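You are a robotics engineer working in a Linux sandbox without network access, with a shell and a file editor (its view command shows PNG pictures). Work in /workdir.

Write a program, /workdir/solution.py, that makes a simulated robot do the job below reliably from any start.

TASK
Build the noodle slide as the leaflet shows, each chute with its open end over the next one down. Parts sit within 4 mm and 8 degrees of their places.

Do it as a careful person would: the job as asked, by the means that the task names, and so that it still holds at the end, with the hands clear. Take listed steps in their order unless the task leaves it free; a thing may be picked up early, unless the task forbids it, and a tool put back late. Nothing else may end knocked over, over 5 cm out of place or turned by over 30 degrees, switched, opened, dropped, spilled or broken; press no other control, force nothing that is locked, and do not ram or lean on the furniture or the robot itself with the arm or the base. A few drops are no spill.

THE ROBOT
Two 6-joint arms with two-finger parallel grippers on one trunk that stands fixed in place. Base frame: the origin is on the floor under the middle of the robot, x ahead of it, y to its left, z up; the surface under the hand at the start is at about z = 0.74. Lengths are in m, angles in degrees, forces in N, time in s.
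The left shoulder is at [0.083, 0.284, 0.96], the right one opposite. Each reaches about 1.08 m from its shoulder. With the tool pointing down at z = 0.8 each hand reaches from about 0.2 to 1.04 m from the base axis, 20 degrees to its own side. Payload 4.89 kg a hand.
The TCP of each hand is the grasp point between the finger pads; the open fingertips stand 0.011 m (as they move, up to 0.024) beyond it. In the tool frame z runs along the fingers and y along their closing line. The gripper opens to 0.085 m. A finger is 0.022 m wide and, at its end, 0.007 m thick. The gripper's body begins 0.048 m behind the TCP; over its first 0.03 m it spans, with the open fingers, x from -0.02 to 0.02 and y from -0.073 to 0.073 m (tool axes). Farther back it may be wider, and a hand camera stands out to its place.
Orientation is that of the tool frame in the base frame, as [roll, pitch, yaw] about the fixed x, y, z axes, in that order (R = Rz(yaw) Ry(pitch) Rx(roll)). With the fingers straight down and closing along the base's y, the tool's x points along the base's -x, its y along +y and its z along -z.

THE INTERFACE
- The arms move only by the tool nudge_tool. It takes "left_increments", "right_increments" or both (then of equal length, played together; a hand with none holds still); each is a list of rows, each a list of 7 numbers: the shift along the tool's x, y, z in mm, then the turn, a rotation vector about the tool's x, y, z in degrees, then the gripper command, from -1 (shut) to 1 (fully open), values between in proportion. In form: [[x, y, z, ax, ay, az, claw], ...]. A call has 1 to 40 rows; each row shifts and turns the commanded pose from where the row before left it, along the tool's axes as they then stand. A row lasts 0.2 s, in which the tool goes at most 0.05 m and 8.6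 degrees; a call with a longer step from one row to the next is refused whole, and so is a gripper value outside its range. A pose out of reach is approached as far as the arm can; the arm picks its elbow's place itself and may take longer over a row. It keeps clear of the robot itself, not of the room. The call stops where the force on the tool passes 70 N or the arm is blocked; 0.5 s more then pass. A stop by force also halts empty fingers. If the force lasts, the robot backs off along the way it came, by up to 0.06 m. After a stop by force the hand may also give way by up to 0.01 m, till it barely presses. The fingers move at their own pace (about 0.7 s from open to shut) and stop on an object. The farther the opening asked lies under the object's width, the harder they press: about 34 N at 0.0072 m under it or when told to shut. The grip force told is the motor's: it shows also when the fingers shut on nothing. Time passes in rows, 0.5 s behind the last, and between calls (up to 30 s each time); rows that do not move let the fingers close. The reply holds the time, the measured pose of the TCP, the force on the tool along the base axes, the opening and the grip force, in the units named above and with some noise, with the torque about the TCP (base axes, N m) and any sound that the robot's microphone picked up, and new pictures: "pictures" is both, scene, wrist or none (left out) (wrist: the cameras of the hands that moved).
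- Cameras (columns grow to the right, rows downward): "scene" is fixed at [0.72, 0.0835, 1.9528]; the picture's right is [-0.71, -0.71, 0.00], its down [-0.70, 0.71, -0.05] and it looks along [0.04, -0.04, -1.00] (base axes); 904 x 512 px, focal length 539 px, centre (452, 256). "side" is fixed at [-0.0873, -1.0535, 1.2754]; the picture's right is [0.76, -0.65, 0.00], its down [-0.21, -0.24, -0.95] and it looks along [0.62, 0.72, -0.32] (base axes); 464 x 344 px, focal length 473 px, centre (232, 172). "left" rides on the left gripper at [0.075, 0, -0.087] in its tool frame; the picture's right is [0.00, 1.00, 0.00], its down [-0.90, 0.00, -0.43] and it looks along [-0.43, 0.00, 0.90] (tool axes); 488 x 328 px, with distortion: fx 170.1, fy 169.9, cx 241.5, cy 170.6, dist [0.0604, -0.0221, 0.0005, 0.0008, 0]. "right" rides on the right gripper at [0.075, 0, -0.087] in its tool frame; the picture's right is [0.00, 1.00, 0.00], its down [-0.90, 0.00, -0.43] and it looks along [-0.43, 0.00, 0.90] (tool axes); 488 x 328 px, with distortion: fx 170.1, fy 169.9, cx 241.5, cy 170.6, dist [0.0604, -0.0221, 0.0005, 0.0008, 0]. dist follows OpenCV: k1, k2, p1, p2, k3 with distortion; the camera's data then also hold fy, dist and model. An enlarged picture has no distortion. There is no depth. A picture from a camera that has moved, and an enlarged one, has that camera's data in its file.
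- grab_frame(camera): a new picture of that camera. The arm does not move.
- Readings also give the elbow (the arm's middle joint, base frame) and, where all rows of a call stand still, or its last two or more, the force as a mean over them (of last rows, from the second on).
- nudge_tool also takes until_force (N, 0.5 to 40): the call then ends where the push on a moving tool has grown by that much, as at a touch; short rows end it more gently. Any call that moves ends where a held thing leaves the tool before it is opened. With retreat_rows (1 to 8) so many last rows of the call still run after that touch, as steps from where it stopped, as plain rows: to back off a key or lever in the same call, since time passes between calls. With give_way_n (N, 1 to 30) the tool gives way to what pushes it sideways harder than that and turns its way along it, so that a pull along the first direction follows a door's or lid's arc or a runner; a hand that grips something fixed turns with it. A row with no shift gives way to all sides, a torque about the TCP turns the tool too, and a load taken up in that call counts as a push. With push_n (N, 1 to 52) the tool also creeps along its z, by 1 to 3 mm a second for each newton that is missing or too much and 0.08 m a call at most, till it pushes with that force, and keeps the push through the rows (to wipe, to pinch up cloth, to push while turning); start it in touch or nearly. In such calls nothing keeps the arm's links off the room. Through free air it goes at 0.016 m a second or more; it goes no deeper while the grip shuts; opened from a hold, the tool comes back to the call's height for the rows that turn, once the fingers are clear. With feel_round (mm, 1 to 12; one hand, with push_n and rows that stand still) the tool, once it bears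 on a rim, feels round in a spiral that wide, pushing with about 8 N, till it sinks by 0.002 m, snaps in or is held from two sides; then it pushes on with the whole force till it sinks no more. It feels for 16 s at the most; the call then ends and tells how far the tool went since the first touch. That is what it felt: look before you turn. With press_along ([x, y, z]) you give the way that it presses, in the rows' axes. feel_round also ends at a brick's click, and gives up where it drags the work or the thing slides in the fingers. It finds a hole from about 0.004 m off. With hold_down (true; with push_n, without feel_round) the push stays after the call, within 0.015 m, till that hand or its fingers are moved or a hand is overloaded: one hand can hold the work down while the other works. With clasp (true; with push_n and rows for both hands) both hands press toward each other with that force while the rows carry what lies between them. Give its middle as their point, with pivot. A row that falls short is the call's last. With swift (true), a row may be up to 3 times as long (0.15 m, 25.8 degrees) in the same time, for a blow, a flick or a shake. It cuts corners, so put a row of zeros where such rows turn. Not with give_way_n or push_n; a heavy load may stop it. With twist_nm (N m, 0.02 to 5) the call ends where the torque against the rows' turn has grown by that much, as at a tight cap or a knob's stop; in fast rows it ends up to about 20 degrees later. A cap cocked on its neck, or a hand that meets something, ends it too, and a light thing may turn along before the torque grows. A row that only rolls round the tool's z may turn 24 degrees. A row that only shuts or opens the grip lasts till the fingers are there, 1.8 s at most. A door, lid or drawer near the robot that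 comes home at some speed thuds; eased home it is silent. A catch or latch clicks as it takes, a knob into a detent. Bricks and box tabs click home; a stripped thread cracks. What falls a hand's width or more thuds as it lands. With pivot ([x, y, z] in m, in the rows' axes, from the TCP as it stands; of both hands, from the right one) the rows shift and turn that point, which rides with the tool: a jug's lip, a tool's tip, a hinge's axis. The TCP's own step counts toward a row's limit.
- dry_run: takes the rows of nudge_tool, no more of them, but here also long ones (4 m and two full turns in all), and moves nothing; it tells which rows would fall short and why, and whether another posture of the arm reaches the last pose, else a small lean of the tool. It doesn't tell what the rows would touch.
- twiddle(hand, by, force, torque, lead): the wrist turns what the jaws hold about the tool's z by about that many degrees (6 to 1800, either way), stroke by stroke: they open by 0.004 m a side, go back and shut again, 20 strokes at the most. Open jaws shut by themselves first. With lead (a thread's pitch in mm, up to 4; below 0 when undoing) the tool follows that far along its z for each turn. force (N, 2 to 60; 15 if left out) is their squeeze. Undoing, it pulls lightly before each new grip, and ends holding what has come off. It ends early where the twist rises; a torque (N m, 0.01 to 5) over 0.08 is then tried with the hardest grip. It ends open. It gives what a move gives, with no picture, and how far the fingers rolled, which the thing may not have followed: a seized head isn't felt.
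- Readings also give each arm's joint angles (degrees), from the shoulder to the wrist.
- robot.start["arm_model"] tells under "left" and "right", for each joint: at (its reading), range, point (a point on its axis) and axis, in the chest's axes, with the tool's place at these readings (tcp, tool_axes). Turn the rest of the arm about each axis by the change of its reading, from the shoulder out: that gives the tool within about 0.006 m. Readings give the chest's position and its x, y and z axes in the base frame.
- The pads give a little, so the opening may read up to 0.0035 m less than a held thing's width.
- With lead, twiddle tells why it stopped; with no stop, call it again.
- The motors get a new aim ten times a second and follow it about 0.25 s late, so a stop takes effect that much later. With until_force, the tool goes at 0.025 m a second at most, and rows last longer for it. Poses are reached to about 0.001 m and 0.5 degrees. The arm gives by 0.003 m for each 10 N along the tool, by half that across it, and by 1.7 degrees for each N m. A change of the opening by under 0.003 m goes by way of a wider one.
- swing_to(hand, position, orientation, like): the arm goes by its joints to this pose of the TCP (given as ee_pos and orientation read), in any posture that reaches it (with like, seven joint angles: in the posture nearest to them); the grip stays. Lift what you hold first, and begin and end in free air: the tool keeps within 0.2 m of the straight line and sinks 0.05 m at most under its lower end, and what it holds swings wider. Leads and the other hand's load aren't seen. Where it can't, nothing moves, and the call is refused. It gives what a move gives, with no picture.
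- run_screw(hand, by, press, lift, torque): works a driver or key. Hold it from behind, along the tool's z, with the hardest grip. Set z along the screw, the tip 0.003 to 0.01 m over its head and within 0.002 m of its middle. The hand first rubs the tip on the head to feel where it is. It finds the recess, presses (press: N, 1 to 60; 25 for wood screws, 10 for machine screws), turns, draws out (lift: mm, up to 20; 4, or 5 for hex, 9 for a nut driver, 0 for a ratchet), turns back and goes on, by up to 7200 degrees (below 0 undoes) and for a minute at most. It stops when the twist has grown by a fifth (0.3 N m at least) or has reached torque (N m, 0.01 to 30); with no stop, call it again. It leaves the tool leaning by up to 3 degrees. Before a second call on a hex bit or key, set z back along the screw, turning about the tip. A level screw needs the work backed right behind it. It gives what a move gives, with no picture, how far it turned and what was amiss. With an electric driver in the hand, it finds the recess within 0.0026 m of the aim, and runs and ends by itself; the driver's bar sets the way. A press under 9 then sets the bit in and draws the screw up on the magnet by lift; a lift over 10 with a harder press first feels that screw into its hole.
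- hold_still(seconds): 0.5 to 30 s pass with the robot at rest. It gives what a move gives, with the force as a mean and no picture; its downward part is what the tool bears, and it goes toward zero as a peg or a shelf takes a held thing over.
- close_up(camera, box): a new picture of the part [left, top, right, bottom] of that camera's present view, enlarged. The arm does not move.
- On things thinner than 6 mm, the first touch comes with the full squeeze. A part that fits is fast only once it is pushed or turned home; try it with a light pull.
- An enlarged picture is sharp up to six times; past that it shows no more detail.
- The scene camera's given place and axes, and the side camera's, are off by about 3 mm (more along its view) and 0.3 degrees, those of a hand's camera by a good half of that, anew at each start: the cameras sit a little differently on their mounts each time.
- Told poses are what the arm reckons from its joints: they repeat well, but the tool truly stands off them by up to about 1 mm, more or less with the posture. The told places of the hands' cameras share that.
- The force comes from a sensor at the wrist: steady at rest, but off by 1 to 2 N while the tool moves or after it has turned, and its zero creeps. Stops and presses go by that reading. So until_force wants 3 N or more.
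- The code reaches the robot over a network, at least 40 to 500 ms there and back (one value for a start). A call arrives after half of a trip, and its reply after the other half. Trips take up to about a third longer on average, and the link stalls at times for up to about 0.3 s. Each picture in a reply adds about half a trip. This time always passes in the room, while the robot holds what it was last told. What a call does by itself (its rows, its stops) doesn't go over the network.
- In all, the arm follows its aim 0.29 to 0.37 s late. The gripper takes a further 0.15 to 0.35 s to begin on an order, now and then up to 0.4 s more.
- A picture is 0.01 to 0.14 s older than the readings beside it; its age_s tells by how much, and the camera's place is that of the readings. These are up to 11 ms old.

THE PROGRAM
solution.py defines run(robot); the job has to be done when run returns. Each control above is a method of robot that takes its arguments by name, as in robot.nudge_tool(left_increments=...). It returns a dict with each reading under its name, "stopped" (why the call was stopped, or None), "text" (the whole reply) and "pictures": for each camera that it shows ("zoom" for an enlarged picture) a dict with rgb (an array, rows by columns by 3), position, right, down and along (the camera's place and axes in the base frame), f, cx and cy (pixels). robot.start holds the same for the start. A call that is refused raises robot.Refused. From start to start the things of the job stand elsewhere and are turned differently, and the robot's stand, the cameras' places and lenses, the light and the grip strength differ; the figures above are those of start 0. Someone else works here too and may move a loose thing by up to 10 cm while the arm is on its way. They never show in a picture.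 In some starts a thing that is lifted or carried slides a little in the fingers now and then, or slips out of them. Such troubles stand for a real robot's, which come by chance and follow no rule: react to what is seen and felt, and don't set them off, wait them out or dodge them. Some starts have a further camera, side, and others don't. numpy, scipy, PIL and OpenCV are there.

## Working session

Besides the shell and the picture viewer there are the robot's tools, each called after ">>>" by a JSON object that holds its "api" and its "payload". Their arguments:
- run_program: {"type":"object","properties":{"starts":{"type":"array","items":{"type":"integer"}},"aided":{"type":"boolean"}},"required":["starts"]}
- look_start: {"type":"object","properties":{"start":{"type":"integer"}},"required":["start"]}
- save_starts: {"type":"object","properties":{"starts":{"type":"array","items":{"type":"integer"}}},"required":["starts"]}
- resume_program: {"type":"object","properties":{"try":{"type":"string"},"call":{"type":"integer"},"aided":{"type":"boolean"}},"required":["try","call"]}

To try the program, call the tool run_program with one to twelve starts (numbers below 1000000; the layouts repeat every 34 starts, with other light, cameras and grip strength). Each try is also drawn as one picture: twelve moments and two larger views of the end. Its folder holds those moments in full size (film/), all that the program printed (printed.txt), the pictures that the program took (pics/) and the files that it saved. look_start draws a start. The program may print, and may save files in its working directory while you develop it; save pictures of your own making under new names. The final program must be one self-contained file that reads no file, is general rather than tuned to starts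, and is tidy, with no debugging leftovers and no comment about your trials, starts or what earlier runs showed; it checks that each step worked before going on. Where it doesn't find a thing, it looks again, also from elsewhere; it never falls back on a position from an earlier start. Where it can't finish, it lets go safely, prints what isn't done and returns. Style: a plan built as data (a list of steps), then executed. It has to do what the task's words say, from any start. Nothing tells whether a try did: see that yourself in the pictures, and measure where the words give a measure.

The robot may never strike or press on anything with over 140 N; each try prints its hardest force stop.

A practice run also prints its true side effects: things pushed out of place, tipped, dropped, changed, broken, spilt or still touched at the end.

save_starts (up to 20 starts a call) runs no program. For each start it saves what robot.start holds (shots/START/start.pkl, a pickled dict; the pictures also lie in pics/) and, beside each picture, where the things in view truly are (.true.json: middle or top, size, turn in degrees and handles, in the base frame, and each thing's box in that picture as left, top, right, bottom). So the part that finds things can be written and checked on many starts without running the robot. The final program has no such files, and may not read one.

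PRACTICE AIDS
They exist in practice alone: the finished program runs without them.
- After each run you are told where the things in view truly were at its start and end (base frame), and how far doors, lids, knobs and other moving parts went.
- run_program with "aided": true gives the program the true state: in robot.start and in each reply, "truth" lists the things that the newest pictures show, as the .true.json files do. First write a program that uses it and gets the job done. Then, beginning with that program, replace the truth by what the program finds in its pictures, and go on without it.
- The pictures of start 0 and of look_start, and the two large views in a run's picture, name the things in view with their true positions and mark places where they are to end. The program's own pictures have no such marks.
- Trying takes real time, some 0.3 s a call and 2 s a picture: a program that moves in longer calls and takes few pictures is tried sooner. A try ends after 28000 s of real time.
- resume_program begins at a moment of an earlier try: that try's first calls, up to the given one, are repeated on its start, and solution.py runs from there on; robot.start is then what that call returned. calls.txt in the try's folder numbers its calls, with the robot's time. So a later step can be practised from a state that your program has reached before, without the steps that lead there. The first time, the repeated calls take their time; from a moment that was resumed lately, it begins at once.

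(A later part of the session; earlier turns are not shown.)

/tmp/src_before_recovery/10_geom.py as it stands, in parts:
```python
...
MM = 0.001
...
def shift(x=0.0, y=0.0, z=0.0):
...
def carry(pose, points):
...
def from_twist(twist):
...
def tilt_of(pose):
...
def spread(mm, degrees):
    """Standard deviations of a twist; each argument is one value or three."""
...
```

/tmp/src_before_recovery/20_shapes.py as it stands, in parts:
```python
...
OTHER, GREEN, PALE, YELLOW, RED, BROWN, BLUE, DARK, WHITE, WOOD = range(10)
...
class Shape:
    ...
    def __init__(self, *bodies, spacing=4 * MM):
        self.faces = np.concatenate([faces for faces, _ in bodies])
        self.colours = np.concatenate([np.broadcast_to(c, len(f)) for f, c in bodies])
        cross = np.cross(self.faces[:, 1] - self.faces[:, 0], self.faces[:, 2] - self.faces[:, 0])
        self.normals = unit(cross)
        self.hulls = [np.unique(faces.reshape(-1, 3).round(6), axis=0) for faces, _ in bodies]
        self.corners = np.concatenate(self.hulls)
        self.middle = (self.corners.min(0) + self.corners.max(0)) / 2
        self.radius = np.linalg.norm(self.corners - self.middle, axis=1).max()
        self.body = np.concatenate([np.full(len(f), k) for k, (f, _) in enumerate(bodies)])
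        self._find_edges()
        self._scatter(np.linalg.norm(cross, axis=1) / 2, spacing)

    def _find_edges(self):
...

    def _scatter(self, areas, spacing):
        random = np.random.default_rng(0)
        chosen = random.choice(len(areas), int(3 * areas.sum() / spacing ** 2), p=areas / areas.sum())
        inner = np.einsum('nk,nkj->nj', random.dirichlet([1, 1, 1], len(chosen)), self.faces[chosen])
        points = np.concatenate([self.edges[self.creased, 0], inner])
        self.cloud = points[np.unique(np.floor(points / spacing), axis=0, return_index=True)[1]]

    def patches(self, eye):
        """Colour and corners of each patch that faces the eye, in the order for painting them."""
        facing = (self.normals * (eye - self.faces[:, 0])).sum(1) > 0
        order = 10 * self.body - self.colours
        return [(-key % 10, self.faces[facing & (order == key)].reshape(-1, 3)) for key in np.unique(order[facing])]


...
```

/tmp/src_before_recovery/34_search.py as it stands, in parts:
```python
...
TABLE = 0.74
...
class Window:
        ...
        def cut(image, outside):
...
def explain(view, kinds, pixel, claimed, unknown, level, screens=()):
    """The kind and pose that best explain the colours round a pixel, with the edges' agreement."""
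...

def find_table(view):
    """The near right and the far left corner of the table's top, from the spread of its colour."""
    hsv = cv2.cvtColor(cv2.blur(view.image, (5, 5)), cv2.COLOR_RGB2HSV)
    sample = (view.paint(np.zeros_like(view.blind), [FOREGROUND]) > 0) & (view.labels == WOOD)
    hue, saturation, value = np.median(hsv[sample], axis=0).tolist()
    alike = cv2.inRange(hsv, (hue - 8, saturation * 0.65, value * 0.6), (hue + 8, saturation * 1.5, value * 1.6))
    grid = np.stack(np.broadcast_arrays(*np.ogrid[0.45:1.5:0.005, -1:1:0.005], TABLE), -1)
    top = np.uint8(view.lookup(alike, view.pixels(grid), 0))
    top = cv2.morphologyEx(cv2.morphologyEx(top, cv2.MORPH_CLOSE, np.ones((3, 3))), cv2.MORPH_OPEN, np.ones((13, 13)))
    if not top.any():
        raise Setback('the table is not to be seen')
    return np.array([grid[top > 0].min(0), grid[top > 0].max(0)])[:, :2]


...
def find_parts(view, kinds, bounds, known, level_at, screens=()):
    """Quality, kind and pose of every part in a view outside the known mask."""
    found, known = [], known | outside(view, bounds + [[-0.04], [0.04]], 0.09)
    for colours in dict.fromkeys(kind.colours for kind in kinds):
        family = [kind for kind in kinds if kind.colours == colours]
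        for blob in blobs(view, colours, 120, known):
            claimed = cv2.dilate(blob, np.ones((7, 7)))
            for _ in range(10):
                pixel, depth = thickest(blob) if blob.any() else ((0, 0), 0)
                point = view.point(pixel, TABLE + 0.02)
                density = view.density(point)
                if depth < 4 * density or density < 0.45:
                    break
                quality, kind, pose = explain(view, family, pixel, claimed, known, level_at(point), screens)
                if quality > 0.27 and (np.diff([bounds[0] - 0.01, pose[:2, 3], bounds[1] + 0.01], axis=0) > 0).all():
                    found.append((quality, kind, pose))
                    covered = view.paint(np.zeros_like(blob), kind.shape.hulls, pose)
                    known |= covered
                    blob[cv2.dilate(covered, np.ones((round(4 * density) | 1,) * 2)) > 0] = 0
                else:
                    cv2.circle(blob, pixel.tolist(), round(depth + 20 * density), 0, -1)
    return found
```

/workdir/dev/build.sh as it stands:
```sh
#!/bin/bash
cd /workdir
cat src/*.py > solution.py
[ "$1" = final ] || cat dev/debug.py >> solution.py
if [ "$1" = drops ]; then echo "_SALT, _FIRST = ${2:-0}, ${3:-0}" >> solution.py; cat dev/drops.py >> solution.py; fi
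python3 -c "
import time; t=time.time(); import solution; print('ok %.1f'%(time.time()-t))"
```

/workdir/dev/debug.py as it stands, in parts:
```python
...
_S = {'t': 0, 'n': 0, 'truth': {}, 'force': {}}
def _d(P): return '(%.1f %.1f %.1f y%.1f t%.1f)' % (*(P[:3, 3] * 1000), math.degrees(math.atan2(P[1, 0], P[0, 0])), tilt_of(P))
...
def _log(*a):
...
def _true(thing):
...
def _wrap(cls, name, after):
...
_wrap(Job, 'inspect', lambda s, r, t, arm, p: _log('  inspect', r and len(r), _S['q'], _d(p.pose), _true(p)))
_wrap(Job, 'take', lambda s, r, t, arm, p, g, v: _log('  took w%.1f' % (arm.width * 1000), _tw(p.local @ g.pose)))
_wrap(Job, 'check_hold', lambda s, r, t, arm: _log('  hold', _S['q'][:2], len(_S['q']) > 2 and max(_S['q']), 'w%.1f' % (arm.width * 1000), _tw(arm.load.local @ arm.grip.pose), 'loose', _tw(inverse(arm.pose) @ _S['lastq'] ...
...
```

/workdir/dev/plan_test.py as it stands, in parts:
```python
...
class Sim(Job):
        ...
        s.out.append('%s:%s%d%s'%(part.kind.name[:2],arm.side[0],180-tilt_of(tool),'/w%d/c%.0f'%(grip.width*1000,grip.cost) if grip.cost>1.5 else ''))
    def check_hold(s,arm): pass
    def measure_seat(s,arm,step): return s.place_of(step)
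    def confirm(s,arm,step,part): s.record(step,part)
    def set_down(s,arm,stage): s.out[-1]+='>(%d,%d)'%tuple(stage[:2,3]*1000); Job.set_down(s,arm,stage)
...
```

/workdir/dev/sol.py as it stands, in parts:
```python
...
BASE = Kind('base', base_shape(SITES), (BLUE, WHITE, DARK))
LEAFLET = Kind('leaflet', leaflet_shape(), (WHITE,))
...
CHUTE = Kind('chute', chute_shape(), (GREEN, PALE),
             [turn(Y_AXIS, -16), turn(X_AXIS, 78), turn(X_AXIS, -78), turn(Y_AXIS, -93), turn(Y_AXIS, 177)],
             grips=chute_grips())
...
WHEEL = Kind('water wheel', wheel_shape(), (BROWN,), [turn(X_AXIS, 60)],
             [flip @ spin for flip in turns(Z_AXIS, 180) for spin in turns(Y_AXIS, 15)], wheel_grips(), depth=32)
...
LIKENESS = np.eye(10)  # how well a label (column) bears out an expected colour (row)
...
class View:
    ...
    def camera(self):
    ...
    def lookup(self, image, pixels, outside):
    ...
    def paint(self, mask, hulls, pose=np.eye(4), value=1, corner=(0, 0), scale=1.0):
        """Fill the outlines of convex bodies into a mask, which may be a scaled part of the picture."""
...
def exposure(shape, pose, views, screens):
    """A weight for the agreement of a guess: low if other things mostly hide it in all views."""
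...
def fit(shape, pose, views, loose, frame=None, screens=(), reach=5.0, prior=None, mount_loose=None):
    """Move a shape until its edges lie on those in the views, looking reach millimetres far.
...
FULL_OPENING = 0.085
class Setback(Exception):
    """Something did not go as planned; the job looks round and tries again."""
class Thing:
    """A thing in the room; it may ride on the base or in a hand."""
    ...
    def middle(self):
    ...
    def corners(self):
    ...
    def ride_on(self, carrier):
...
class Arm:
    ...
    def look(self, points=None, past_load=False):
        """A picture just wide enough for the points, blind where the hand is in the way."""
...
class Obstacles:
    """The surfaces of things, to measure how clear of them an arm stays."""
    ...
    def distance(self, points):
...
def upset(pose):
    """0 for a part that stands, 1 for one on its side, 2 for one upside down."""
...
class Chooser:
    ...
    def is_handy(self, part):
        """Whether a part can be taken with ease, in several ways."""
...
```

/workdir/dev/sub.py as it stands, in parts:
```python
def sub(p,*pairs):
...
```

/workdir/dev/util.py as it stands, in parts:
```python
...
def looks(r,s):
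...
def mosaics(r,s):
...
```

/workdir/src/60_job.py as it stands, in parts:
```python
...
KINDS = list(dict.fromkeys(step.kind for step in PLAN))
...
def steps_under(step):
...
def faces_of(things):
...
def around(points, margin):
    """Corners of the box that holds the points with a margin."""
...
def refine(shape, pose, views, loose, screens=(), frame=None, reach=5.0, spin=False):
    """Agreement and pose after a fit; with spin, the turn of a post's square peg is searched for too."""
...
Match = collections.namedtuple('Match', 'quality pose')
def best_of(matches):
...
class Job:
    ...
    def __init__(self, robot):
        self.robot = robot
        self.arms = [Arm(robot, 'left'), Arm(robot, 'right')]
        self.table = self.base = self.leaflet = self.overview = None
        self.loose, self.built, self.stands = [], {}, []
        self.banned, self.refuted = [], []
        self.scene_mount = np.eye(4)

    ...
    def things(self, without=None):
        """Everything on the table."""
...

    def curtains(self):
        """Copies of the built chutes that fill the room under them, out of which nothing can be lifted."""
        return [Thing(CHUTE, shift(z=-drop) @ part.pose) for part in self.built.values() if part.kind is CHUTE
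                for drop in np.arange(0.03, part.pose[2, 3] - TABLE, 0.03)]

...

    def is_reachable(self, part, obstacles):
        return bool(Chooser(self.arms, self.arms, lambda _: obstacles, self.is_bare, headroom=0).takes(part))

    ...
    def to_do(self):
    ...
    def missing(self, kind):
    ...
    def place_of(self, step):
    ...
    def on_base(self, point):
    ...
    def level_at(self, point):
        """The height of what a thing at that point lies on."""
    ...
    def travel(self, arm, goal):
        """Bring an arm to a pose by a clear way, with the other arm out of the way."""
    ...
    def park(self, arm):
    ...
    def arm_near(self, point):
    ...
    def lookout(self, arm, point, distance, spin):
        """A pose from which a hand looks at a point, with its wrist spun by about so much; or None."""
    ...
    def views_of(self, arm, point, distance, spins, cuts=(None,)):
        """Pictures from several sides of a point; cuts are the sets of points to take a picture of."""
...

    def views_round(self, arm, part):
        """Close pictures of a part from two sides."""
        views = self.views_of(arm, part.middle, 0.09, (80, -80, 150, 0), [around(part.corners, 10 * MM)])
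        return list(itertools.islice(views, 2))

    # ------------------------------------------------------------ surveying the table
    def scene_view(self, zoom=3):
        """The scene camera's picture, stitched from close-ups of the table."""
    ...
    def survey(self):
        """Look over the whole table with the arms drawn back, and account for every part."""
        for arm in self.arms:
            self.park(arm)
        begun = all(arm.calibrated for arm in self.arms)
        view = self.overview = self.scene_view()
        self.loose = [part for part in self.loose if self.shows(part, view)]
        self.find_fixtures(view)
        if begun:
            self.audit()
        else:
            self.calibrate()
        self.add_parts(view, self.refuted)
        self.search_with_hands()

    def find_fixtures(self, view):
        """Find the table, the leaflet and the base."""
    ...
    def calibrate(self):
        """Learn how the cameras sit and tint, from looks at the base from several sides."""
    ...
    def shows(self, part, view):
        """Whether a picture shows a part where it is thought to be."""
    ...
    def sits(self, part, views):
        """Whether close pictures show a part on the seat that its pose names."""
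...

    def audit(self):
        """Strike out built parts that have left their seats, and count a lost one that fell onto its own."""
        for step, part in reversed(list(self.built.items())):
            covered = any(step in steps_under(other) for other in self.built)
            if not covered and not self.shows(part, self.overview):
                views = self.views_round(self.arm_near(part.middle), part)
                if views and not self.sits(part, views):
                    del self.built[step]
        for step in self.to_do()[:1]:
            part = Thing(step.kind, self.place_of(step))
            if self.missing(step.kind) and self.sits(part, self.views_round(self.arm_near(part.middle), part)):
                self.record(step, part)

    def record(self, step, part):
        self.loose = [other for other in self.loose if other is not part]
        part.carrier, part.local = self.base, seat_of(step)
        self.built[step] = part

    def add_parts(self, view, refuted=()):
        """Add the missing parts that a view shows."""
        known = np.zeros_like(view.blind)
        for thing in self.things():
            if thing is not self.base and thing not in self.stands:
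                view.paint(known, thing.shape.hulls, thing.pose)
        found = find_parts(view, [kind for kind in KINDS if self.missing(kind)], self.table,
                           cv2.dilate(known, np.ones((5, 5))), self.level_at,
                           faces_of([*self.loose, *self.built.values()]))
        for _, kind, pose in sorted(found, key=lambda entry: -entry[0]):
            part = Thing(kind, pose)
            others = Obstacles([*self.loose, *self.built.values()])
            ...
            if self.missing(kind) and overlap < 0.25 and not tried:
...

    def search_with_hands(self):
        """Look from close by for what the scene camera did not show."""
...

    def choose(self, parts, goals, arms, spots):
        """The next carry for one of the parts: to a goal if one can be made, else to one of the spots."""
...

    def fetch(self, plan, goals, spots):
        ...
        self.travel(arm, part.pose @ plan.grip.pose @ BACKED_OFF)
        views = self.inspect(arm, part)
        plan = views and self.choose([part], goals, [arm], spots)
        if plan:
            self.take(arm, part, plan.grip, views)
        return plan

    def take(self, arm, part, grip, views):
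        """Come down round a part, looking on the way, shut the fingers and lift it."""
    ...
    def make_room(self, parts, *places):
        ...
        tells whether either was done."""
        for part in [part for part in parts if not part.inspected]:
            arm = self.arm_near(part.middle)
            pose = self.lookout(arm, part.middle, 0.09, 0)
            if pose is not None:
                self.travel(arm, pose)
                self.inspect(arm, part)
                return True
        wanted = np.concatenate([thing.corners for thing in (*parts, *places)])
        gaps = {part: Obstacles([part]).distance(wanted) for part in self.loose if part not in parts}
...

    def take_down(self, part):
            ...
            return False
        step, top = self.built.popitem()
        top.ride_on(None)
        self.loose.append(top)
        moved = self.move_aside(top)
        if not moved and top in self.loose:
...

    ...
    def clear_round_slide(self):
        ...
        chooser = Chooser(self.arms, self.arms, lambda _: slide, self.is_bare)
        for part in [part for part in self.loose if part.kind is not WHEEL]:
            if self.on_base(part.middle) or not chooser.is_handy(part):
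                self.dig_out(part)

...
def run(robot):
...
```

View /workdir/dev/o.png

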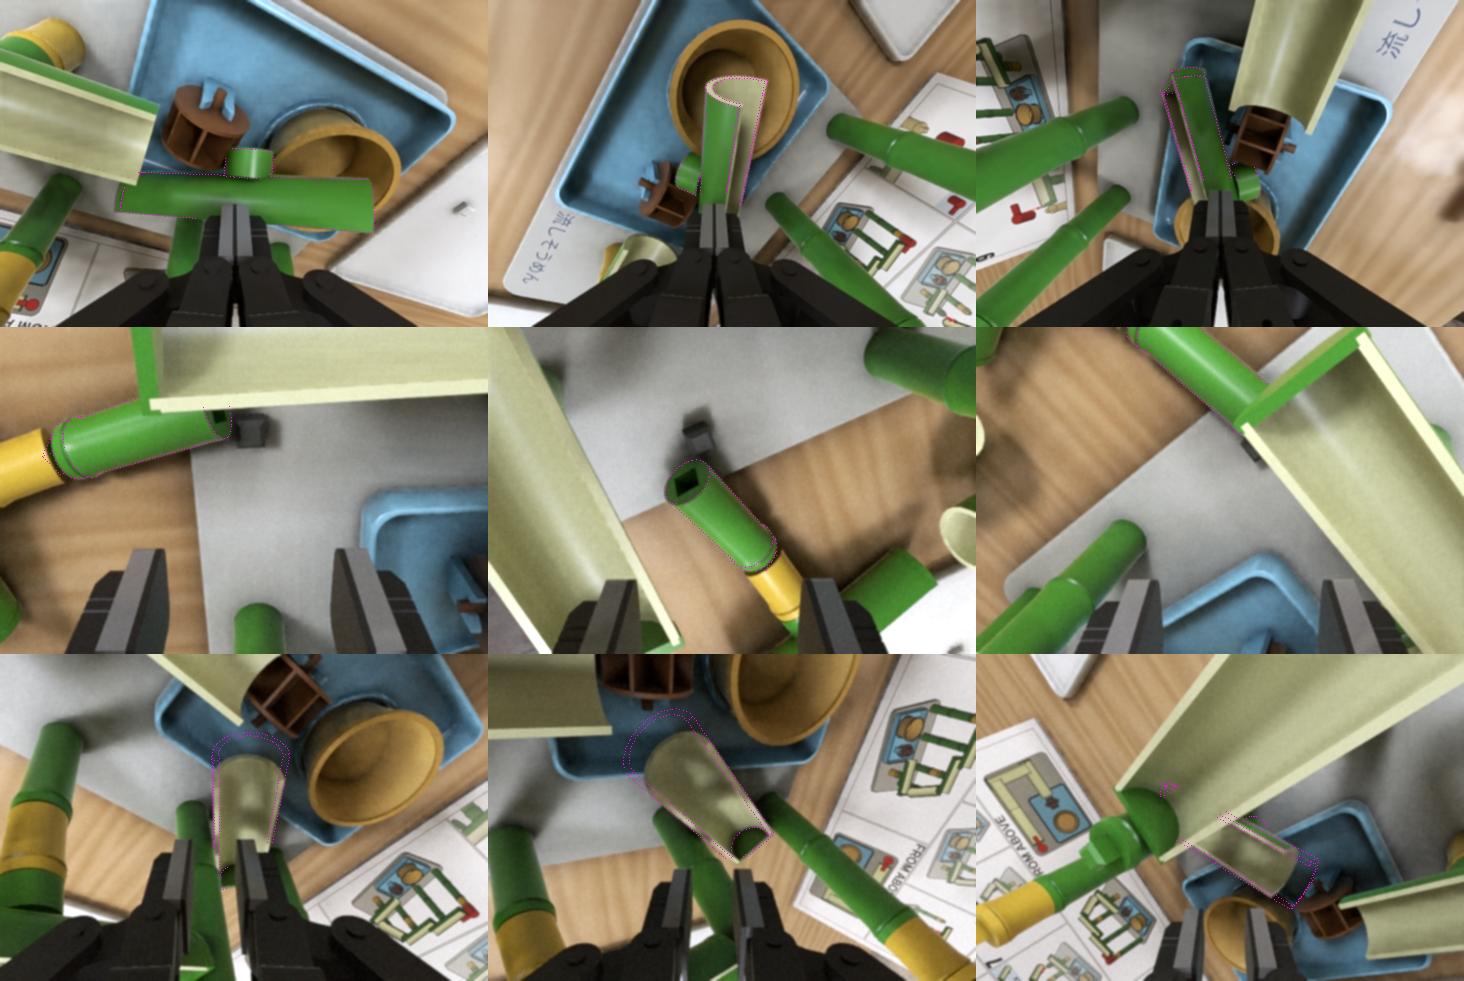

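```bash
cd /workdir/dev && cat > e.py <<'EOF'
from sub import *
cut('src/20_shapes.py','    def patches','        """Colour and corners','''    def patches(self, eye):
''') if 0 else None
sub('src/10_geom.py',
("""        self._scatter(np.linalg.norm(cross, axis=1) / 2, spacing)
""","""        self.areas = np.linalg.norm(cross, axis=1) / 2
        self._scatter(spacing)
"""),
) if 0 else None
import subprocess
f=subprocess.run("grep -l '_scatter' /workdir/src/*",shell=True,capture_output=True,text=True).stdout.strip().replace('/workdir/','')
sub(f,("""        self._find_edges()
        self._scatter(np.linalg.norm(cross, axis=1) / 2, spacing)
""","""        self.areas = np.linalg.norm(cross, axis=1) / 2
        self._find_edges()
        points = np.concatenate([self.edges[self.creased, 0], self.scatter(int(3 * self.areas.sum() / spacing ** 2))[0]])
        self.cloud = points[np.unique(np.floor(points / spacing), axis=0, return_index=True)[1]]
"""))
cut(f,'    def _scatter','    def patches','''    def scatter(self, count):
        """Points spread evenly over the surface, and the faces that they lie on."""
        chosen = np.searchsorted(np.cumsum(self.areas), (np.arange(count) + 0.5) / count * self.areas.sum())
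        shares = np.random.default_rng(0).dirichlet([1, 1, 1], count)
        return np.einsum('nk,nkj->nj', shares, self.faces[chosen]), chosen

''')
sub('src/34_search.py',("""def find_table(view):
""","""def poses_anyhow(shape, point, views, unknowns, count=400):
    \"\"\"The poses near a point, however turned, in which a shape best covers its colours in several views.\"\"\"
    random = np.random.default_rng(0)
    spots, faces = shape.scatter(200)

    def cover(turns, places):
        points = (spots - shape.middle) @ turns + places[:, None]
        normals = shape.normals[faces] @ turns
        total = -np.maximum(TABLE - points[..., 2].min(1), 0) / MM
        for view, unknown in zip(views, unknowns):
            rays, pixels = view.camera[:3, 3] - points, view.pixels(points)
            sizes = np.maximum((rays * normals).sum(-1), 0) / np.linalg.norm(rays, axis=-1) ** 3
            worth = 2 * LIKENESS[shape.colours[faces], view.lookup(view.labels, pixels, OTHER)] - 1
            worth *= view.lookup(unknown, pixels, 1) == 0
            total += (sizes * worth).sum(1) * math.dist(view.camera[:3, 3], point) ** 2
        return total

    turns = Rotation.from_quat(random.normal(size=(count, 4))).as_matrix()
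    places = point + random.normal((0, 0, 10), (15, 15, 20), (count, 3)) * MM
    scores = cover(turns, places)
    for size in np.geomspace(1, 0.08, 70):
        new_turns = turns @ Rotation.from_rotvec(random.normal(0, 0.35 * size, (count, 3))).as_matrix()
        new_places = places + random.normal(0, 10 * MM * size, (count, 3))
        marks = cover(new_turns, new_places)
        better = marks > scores
        turns[better], places[better], scores[better] = new_turns[better], new_places[better], marks[better]
    return [from_twist([*places[k], *Rotation.from_matrix(turns[k].T).as_rotvec()]) @ shift(*-shape.middle)
            for k in np.argsort(-scores)[:12]]


def find_table(view):
"""),
('''    """Quality, kind and pose of every part in a view outside the known mask."""''',
 '''    """Quality, kind and pose of whatever may be a part in a view, outside the known mask."""'''),
("""                if quality > 0.27 and (np.diff([bounds[0] - 0.01, pose[:2, 3], bounds[1] + 0.01], axis=0) > 0).all():
                    found.append((quality, kind, pose))
                    covered""","""                if kind and (np.diff([bounds[0] - 0.01, pose[:2, 3], bounds[1] + 0.01], axis=0) > 0).all():
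                    found.append((quality, kind, pose))
                if quality > 0.27:
                    covered"""))
sub('src/60_job.py',
("        self.banned, self.refuted = [], []\n","        self.banned = []\n"),
("""    def views_round(self, arm, part):
        \"\"\"Close pictures of a part from two sides.\"\"\"
        views = self.views_of(arm, part.middle, 0.09, (80, -80, 150, 0), [around(part.corners, 10 * MM)])
        return list(itertools.islice(views, 2))
""","""    def views_round(self, arm, part, count=2, margin=10 * MM):
        \"\"\"Close pictures of a part from several sides.\"\"\"
        views = self.views_of(arm, part.middle, 0.08 + margin, (80, -80, 0, 150), [around(part.corners, margin)])
        return list(itertools.islice(views, count))
"""),
("""            self.park(arm)
        begun = all(arm.calibrated for arm in self.arms)
        view = self.overview = self.scene_view()
        self.loose = [part for part in self.loose if self.shows(part, view)]
        self.find_fixtures(view)
        if begun:
            self.audit()
        else:
            self.calibrate()
        self.add_parts(view, self.refuted)
        self.search_with_hands()
""","""            self.park(arm)
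            arm.opening = FULL_OPENING
        view = self.overview = self.scene_view()
        self.loose = [part for part in self.loose if self.on_base(part.middle) or self.shows(part, view)]
        self.find_fixtures(view)
        if all(arm.calibrated for arm in self.arms):
            self.audit()
        else:
            self.calibrate()
        self.search()
"""))
cut('src/60_job.py','    def audit','    def record','''    def audit(self):
        """Check the built parts and whatever else is on the base. A part that has left its seat counts as
        loose again, and one that has come to sit on the next seat as built."""
        for step, part in reversed(list(self.built.items())):
            covered = any(step in steps_under(other) for other in self.built)
            if not covered and not self.shows(part, self.overview):
                views = self.views_round(self.arm_near(part.middle), part)
                if views and not self.sits(part, views):
                    self.loosen(step)
        for part in [part for part in self.loose if self.on_base(part.middle)]:
            self.examine(part)
        for step in self.to_do()[:1]:
            part = Thing(step.kind, self.place_of(step))
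            if self.missing(step.kind) and self.sits(part, self.views_round(self.arm_near(part.middle), part)):
                self.record(step, part)

    def loosen(self, step):
        part = self.built.pop(step)
        part.ride_on(None)
        self.loose.append(part)
        return part

''')
cut('src/60_job.py','    def add_parts','    def choose','''    def add_parts(self, view, least=0.27, refuted=()):
        """Add the missing parts that a view shows with at least that quality; returns those open to doubt."""
        known, doubtful = np.zeros_like(view.blind), []
        for thing in self.things():
            if thing is not self.base and thing not in self.stands:
                view.paint(known, thing.shape.hulls, thing.pose)
        found = find_parts(view, [kind for kind in KINDS if self.missing(kind)], self.table,
                           cv2.dilate(known, np.ones((5, 5))), self.level_at,
                           faces_of([*self.loose, *self.built.values()]))
        for quality, kind, pose in sorted(found, key=lambda entry: -entry[0]):
            part = Thing(kind, pose)
            others = Obstacles([*self.loose, *self.built.values()])
            overlap = (others.tree.query(carry(pose, kind.shape.cloud))[0] < 4 * MM).mean()
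            tried = any(other.kind is kind and math.dist(other.middle, part.middle) < 15 * MM for other in refuted)
            if quality > least and self.missing(kind) and overlap < 0.25 and not tried:
                self.loose.append(part)
                if quality < 0.4 or upset(pose) or self.on_base(part.middle) or view is not self.overview:
                    doubtful.append(part)
        return doubtful

    def close_views(self):
        """Pictures from the hands, of the base and then of the whole table."""
        (near, right), (_, left) = self.table
        places = itertools.product((near + 0.1, near + 0.38), np.linspace(right + 0.13, left - 0.13, 5), [TABLE])
        yield from self.views_of(self.arm_near(self.base.middle), self.base.middle, 0.16, (0, 110, -110))
        for place in map(np.array, places):
            arm = self.arm_near(place)
            yield from self.views_of(arm, place, 0.16, (0, 120 * arm.linkage.sign))

    def search(self):
        """Find the missing parts, in the scene camera's picture or else from close by."""
        refuted, views = [], itertools.chain([self.overview], self.close_views())
        while any(map(self.missing, KINDS)) and (view := next(views, None)):
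            for _ in range(3):
                doubtful = self.add_parts(view, 0.1 + 0.03 * len(refuted), refuted)
                failed = [part for part in doubtful if not self.examine(part)]
                refuted += failed
                if not failed:
                    break

    # ------------------------------------------------------------ measuring a loose part

    def lookalikes(self, view, part):
        """A mask of where a view cannot tell a part's colours from those of other things."""
        mask = view.blind.copy()
        for other in self.things(part):
            if other.kind.colours == part.kind.colours and other not in self.stands:
                view.paint(mask, other.shape.hulls, other.pose)
        return mask

    def pin_down(self, part, views, starts):
        """The best match for a part in views from several sides: near some poses, or else however it lies."""
        def match(start):
            quality, pose = refine(part.shape, start, views, spread(10, 15), screens, reach=8, spin=True)
            return Match(quality * exposure(part.shape, pose, views, screens), pose)

        screens = self.screens(part)
        best = best_of(map(match, starts))
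        if best.quality < 0.65:
            masks = [self.lookalikes(view, part) for view in views]
            best = best_of([best, *map(match, poses_anyhow(part.shape, part.middle, views, masks))])
        return best

    def settle(self, part, match):
        """Take a good match for a part's pose, or else count the part as missing; tells which."""
        if match.quality > 0.4:
            part.pose, part.inspected = match.pose, True
        else:
            self.loose.remove(part)
        return part in self.loose

    def examine(self, part):
        """Go and look all round a part whose pose is in doubt; tells whether it is there."""
        views = self.views_round(self.arm_near(part.middle), part, 3, 30 * MM)
        part.inspected = True
        return not views or self.settle(part, self.pin_down(part, views, [part.pose]))

    def inspect(self, arm, part):
        """Measure a part from where the hand is; the pictures that it took, or None if the part has gone."""
        screens, view = self.screens(part), arm.look(around(part.corners, 8 * MM))
        _, _, guess = explain(view, [part.kind], view.pixels(part.middle), np.ones_like(view.blind),
                              self.lookalikes(view, part), self.level_at(part.middle), screens)
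        starts, views = [part.pose] + ([] if guess is None else [guess]), [view]
        quality, pose = best_of(refine(part.shape, start, views, spread((8, 8, 3), (tilt, tilt, 10)), screens, spin=True)
                                for start in starts for tilt in [0.15 if tilt_of(start) < 2 else 5])
        match = Match(quality * exposure(part.shape, pose, views, screens), pose)
        if quality > 0.25 and (match.quality < 0.55 or tilt_of(pose) > 2):
            views += self.views_round(arm, part)
            match = self.pin_down(part, views, [pose] + starts)
        return views if self.settle(part, match) else None

    # ------------------------------------------------------------ taking a part

''')
sub('src/60_job.py',
("""        views = self.inspect(arm, part)
        plan = views and self.choose([part], goals, [arm], spots)
""","""        views = self.inspect(arm, part)
        if views is None:
            self.add_parts(arm.look())
            if self.missing(part.kind):
                raise Setback(f'a {part.kind.name} is not where it was')
        plan = views and self.choose([part], goals, [arm], spots)
"""),
("""        for part in [part for part in parts if not part.inspected]:
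            arm = self.arm_near(part.middle)
            pose = self.lookout(arm, part.middle, 0.09, 0)
            if pose is not None:
                self.travel(arm, pose)
                self.inspect(arm, part)
                return True
""","""        for part in parts:
            if not part.inspected:
                self.examine(part)
                return True
"""),
("""        step, top = self.built.popitem()
        top.ride_on(None)
        self.loose.append(top)
""","""        step = list(self.built)[-1]
        top = self.loosen(step)
"""))
cut('src/60_job.py','    def curtains','    def is_reachable','''    def curtains(self, without):
        """Copies of the built chutes and of loose parts that rest high up. They fill the room under
        these, out of which nothing can be lifted."""
        roofs = [thing for thing in self.things(without) if thing.kind is CHUTE or thing in self.loose]
        return [Thing(roof.kind, shift(z=-drop) @ roof.pose) for roof in roofs
                for drop in np.arange(0.03, roof.corners[:, 2].min() - TABLE, 0.03)]

    def is_roofed(self, part):
        return Obstacles(self.curtains(part)).distance(carry(part.pose, part.shape.cloud)) < 3 * MM

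    def obstacles_without(self, part):
        return Obstacles(self.things(part) + self.curtains(part))

''')
sub('src/60_job.py',("""        for part in [part for part in self.loose if part.kind is not WHEEL]:
            if self.on_base(part.middle) or not chooser.is_handy(part):
""","""        for part in sorted(self.loose, key=lambda part: -part.middle[2]):
            if part.kind is not WHEEL and (self.on_base(part.middle) or not chooser.is_handy(part)):
"""))
sub('dev/plan_test.py',("    def check_hold(s,arm): pass\n","    def check_hold(s,arm): pass\n    def examine(s,part): part.inspected=True; return True\n"))
sub('dev/debug.py',("_wrap(Job, 'take',","_wrap(Job, 'examine', lambda s, r, t, p: _log('  examine', p.kind.name, r, len(_S['q']), max(_S['q'], default=0), _d(p.pose), _true(p)))\n_wrap(Job, 'take_down', lambda s, r, t, p: _log('take down', r, len(s.built)))\n_wrap(Job, 'take',"))
EOF
python3 e.py && cd .. && dev/build.sh && cat > dev/t.py <<'EOF'
from util import *
import time
# qualities of the true parts, and of the best leftovers, in first surveys
for r,s in [(16,k) for k in (35,36,38,39,40,41,42,43,44,45,49,52)]+[(15,k) for k in (10,12,17,34)]:
    v=next(mosaics(r,s)); L=looks(r,s); l=[l for l in L.values() if l['by']=='inspect'][0]
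    base=[P for n,P,_ in l['things'] if n=='base'][0]; lf=[P for n,P,_ in l['things'] if n=='leaflet'][0]
    fit(BASE.shape,base,[v],spread(.01,.001),reach=14,mount_loose=spread((3,3,5),.3))
    T=find_table(v); F=find_parts(v,KINDS,T,cv2.dilate(v.paint(np.zeros_like(v.blind),LEAFLET.shape.hulls,lf),np.ones((5,5))),lambda p:TABLE+.002)
    F.sort(key=lambda f:-f[0]); print(s,len(F),' '.join('%s%.2f%s'%(k.name[:2],q,'U'*upset(P)) for q,k,P in F[11:]))
EOF
python3 dev/t.py
```

```text
ok 0.7
35 16 ch0.62 lo0.61 lo0.55 sh0.55 lo0.53
36 16 lo0.62 lo0.62 wa0.61 lo0.60 sh0.55
38 16 lo0.66 lo0.64 ch0.63 sh0.63 wa0.45
39 15 lo0.62 sh0.58 lo0.55 sh0.49
40 16 lo0.60 lo0.60 ch0.55 sh0.52 sh0.50
41 16 lo0.62 lo0.59 sh0.58 sh0.50 sh0.49
42 16 lo0.61 lo0.59 sh0.59 lo0.57 wa0.50
43 16 lo0.62 sh0.62 lo0.60 wa0.56 sh0.51
44 15 sh0.59 sh0.58 sh0.58 lo0.51
45 16 lo0.61 lo0.58 lo0.57 sh0.52 sh0.45
49 16 lo0.66 lo0.66 lo0.57 wa0.53 sh0.53
52 16 lo0.63 sh0.62 ch0.57 lo0.52 sh0.51
10 16 cu0.64 sp0.64 sh0.60 sh0.53 lo0.52
12 16 sh0.64 lo0.63 wa0.61 sh0.54 sh0.50
17 16 sh0.64 lo0.63 sh0.62 wa0.58 lo0.58
34 16 lo0.62 wa0.57 sh0.55 ch0.52 sh0.52
```

```bash
cd /workdir && grep -n "def examine\|def pin_down\|def search\|def dig_out\|def take_down\|def poses_anyhow\|def scatter" src/* && python3 -m pyflakes solution.py 2>&1 | head; (timeout 400 python3 dev/plan_test.py 3 7 15 > /tmp/a.txt 2>&1 & timeout 400 python3 dev/drop_test.py - b "[1,3,9,13,16,22]" > /tmp/b.txt 2>&1; wait); cat /tmp/a.txt /tmp/b.txt | cut -c1-220; dev/build.sh drops 0 0
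```

```text
src/20_shapes.py:76:    def scatter(self, count):
src/34_search.py:85:def poses_anyhow(shape, point, views, unknowns, count=400):
src/60_job.py:347:    def search(self):
src/60_job.py:368:    def pin_down(self, part, views, starts):
src/60_job.py:389:    def examine(self, part):
src/60_job.py:639:    def take_down(self, part):
src/60_job.py:664:    def dig_out(self, part):
python3.13: No module named pyflakes
3 ok 23s lo:l15>(980,515) ch:r45/w4/c6>(944,-424) | ch:r16/w4/c6 ch:l30/w40/c2 sp:r0>(695,179)
7 ok 18s lo:l15>(920,485) |
15 ok 22s | sh:l45>(750,-179) sp:r0>(744,-51)
ok   1 k7 long post 807.2 -103.7 769.7 yaw -127.5 tilt 90.0 BASE(12,97) 6s  lo:r2/w26/c6>(701,-148) | lo:l45/w26/c3
ok   3 k12 chute 897.5 -106.3 769.9 yaw -149.3 tilt 78.0 BASE(154,57) 28s  ch:r0>(936,-442) ch:l0>(800,570) ch:l52/w6/c11>(706,515) ch:r45/w4/c6>(824,-466) | ch:l61/w5/c6>(662,131)
ok   9 k6 short post 739.9 -151.9 769.7 yaw -160.3 tilt 90.0 BASE(80,-101) 5s  sh:r45>(655,-109) |
ok   13 k14 chute 824.5 -26.1 769.9 yaw 142.5 tilt 78.0 BASE(1,89) 10s  ch:r0>(936,-447) ch:r33/w4/c6>(804,-470) |
ok   16 k8 long post 867.0 -61.1 769.7 yaw -120.0 tilt 90.0 BASE(20,66) 5s  lo:l1/w26/c6>(850,58) ch:r45/w4/c6>(953,-517) | lo:l45/w26/c3
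ok   22 k12 chute 842.1 -98.1 792.9 yaw -50.0 tilt 177.0 BASE(143,-29) 19s  ch:r0>(945,-423) ch:l8>(945,536) ch:r45/w26/c7>(794,-405) | ch:r21/w40/c4 ch:r33/w4/c6>(673,178)
ok 0.5
```

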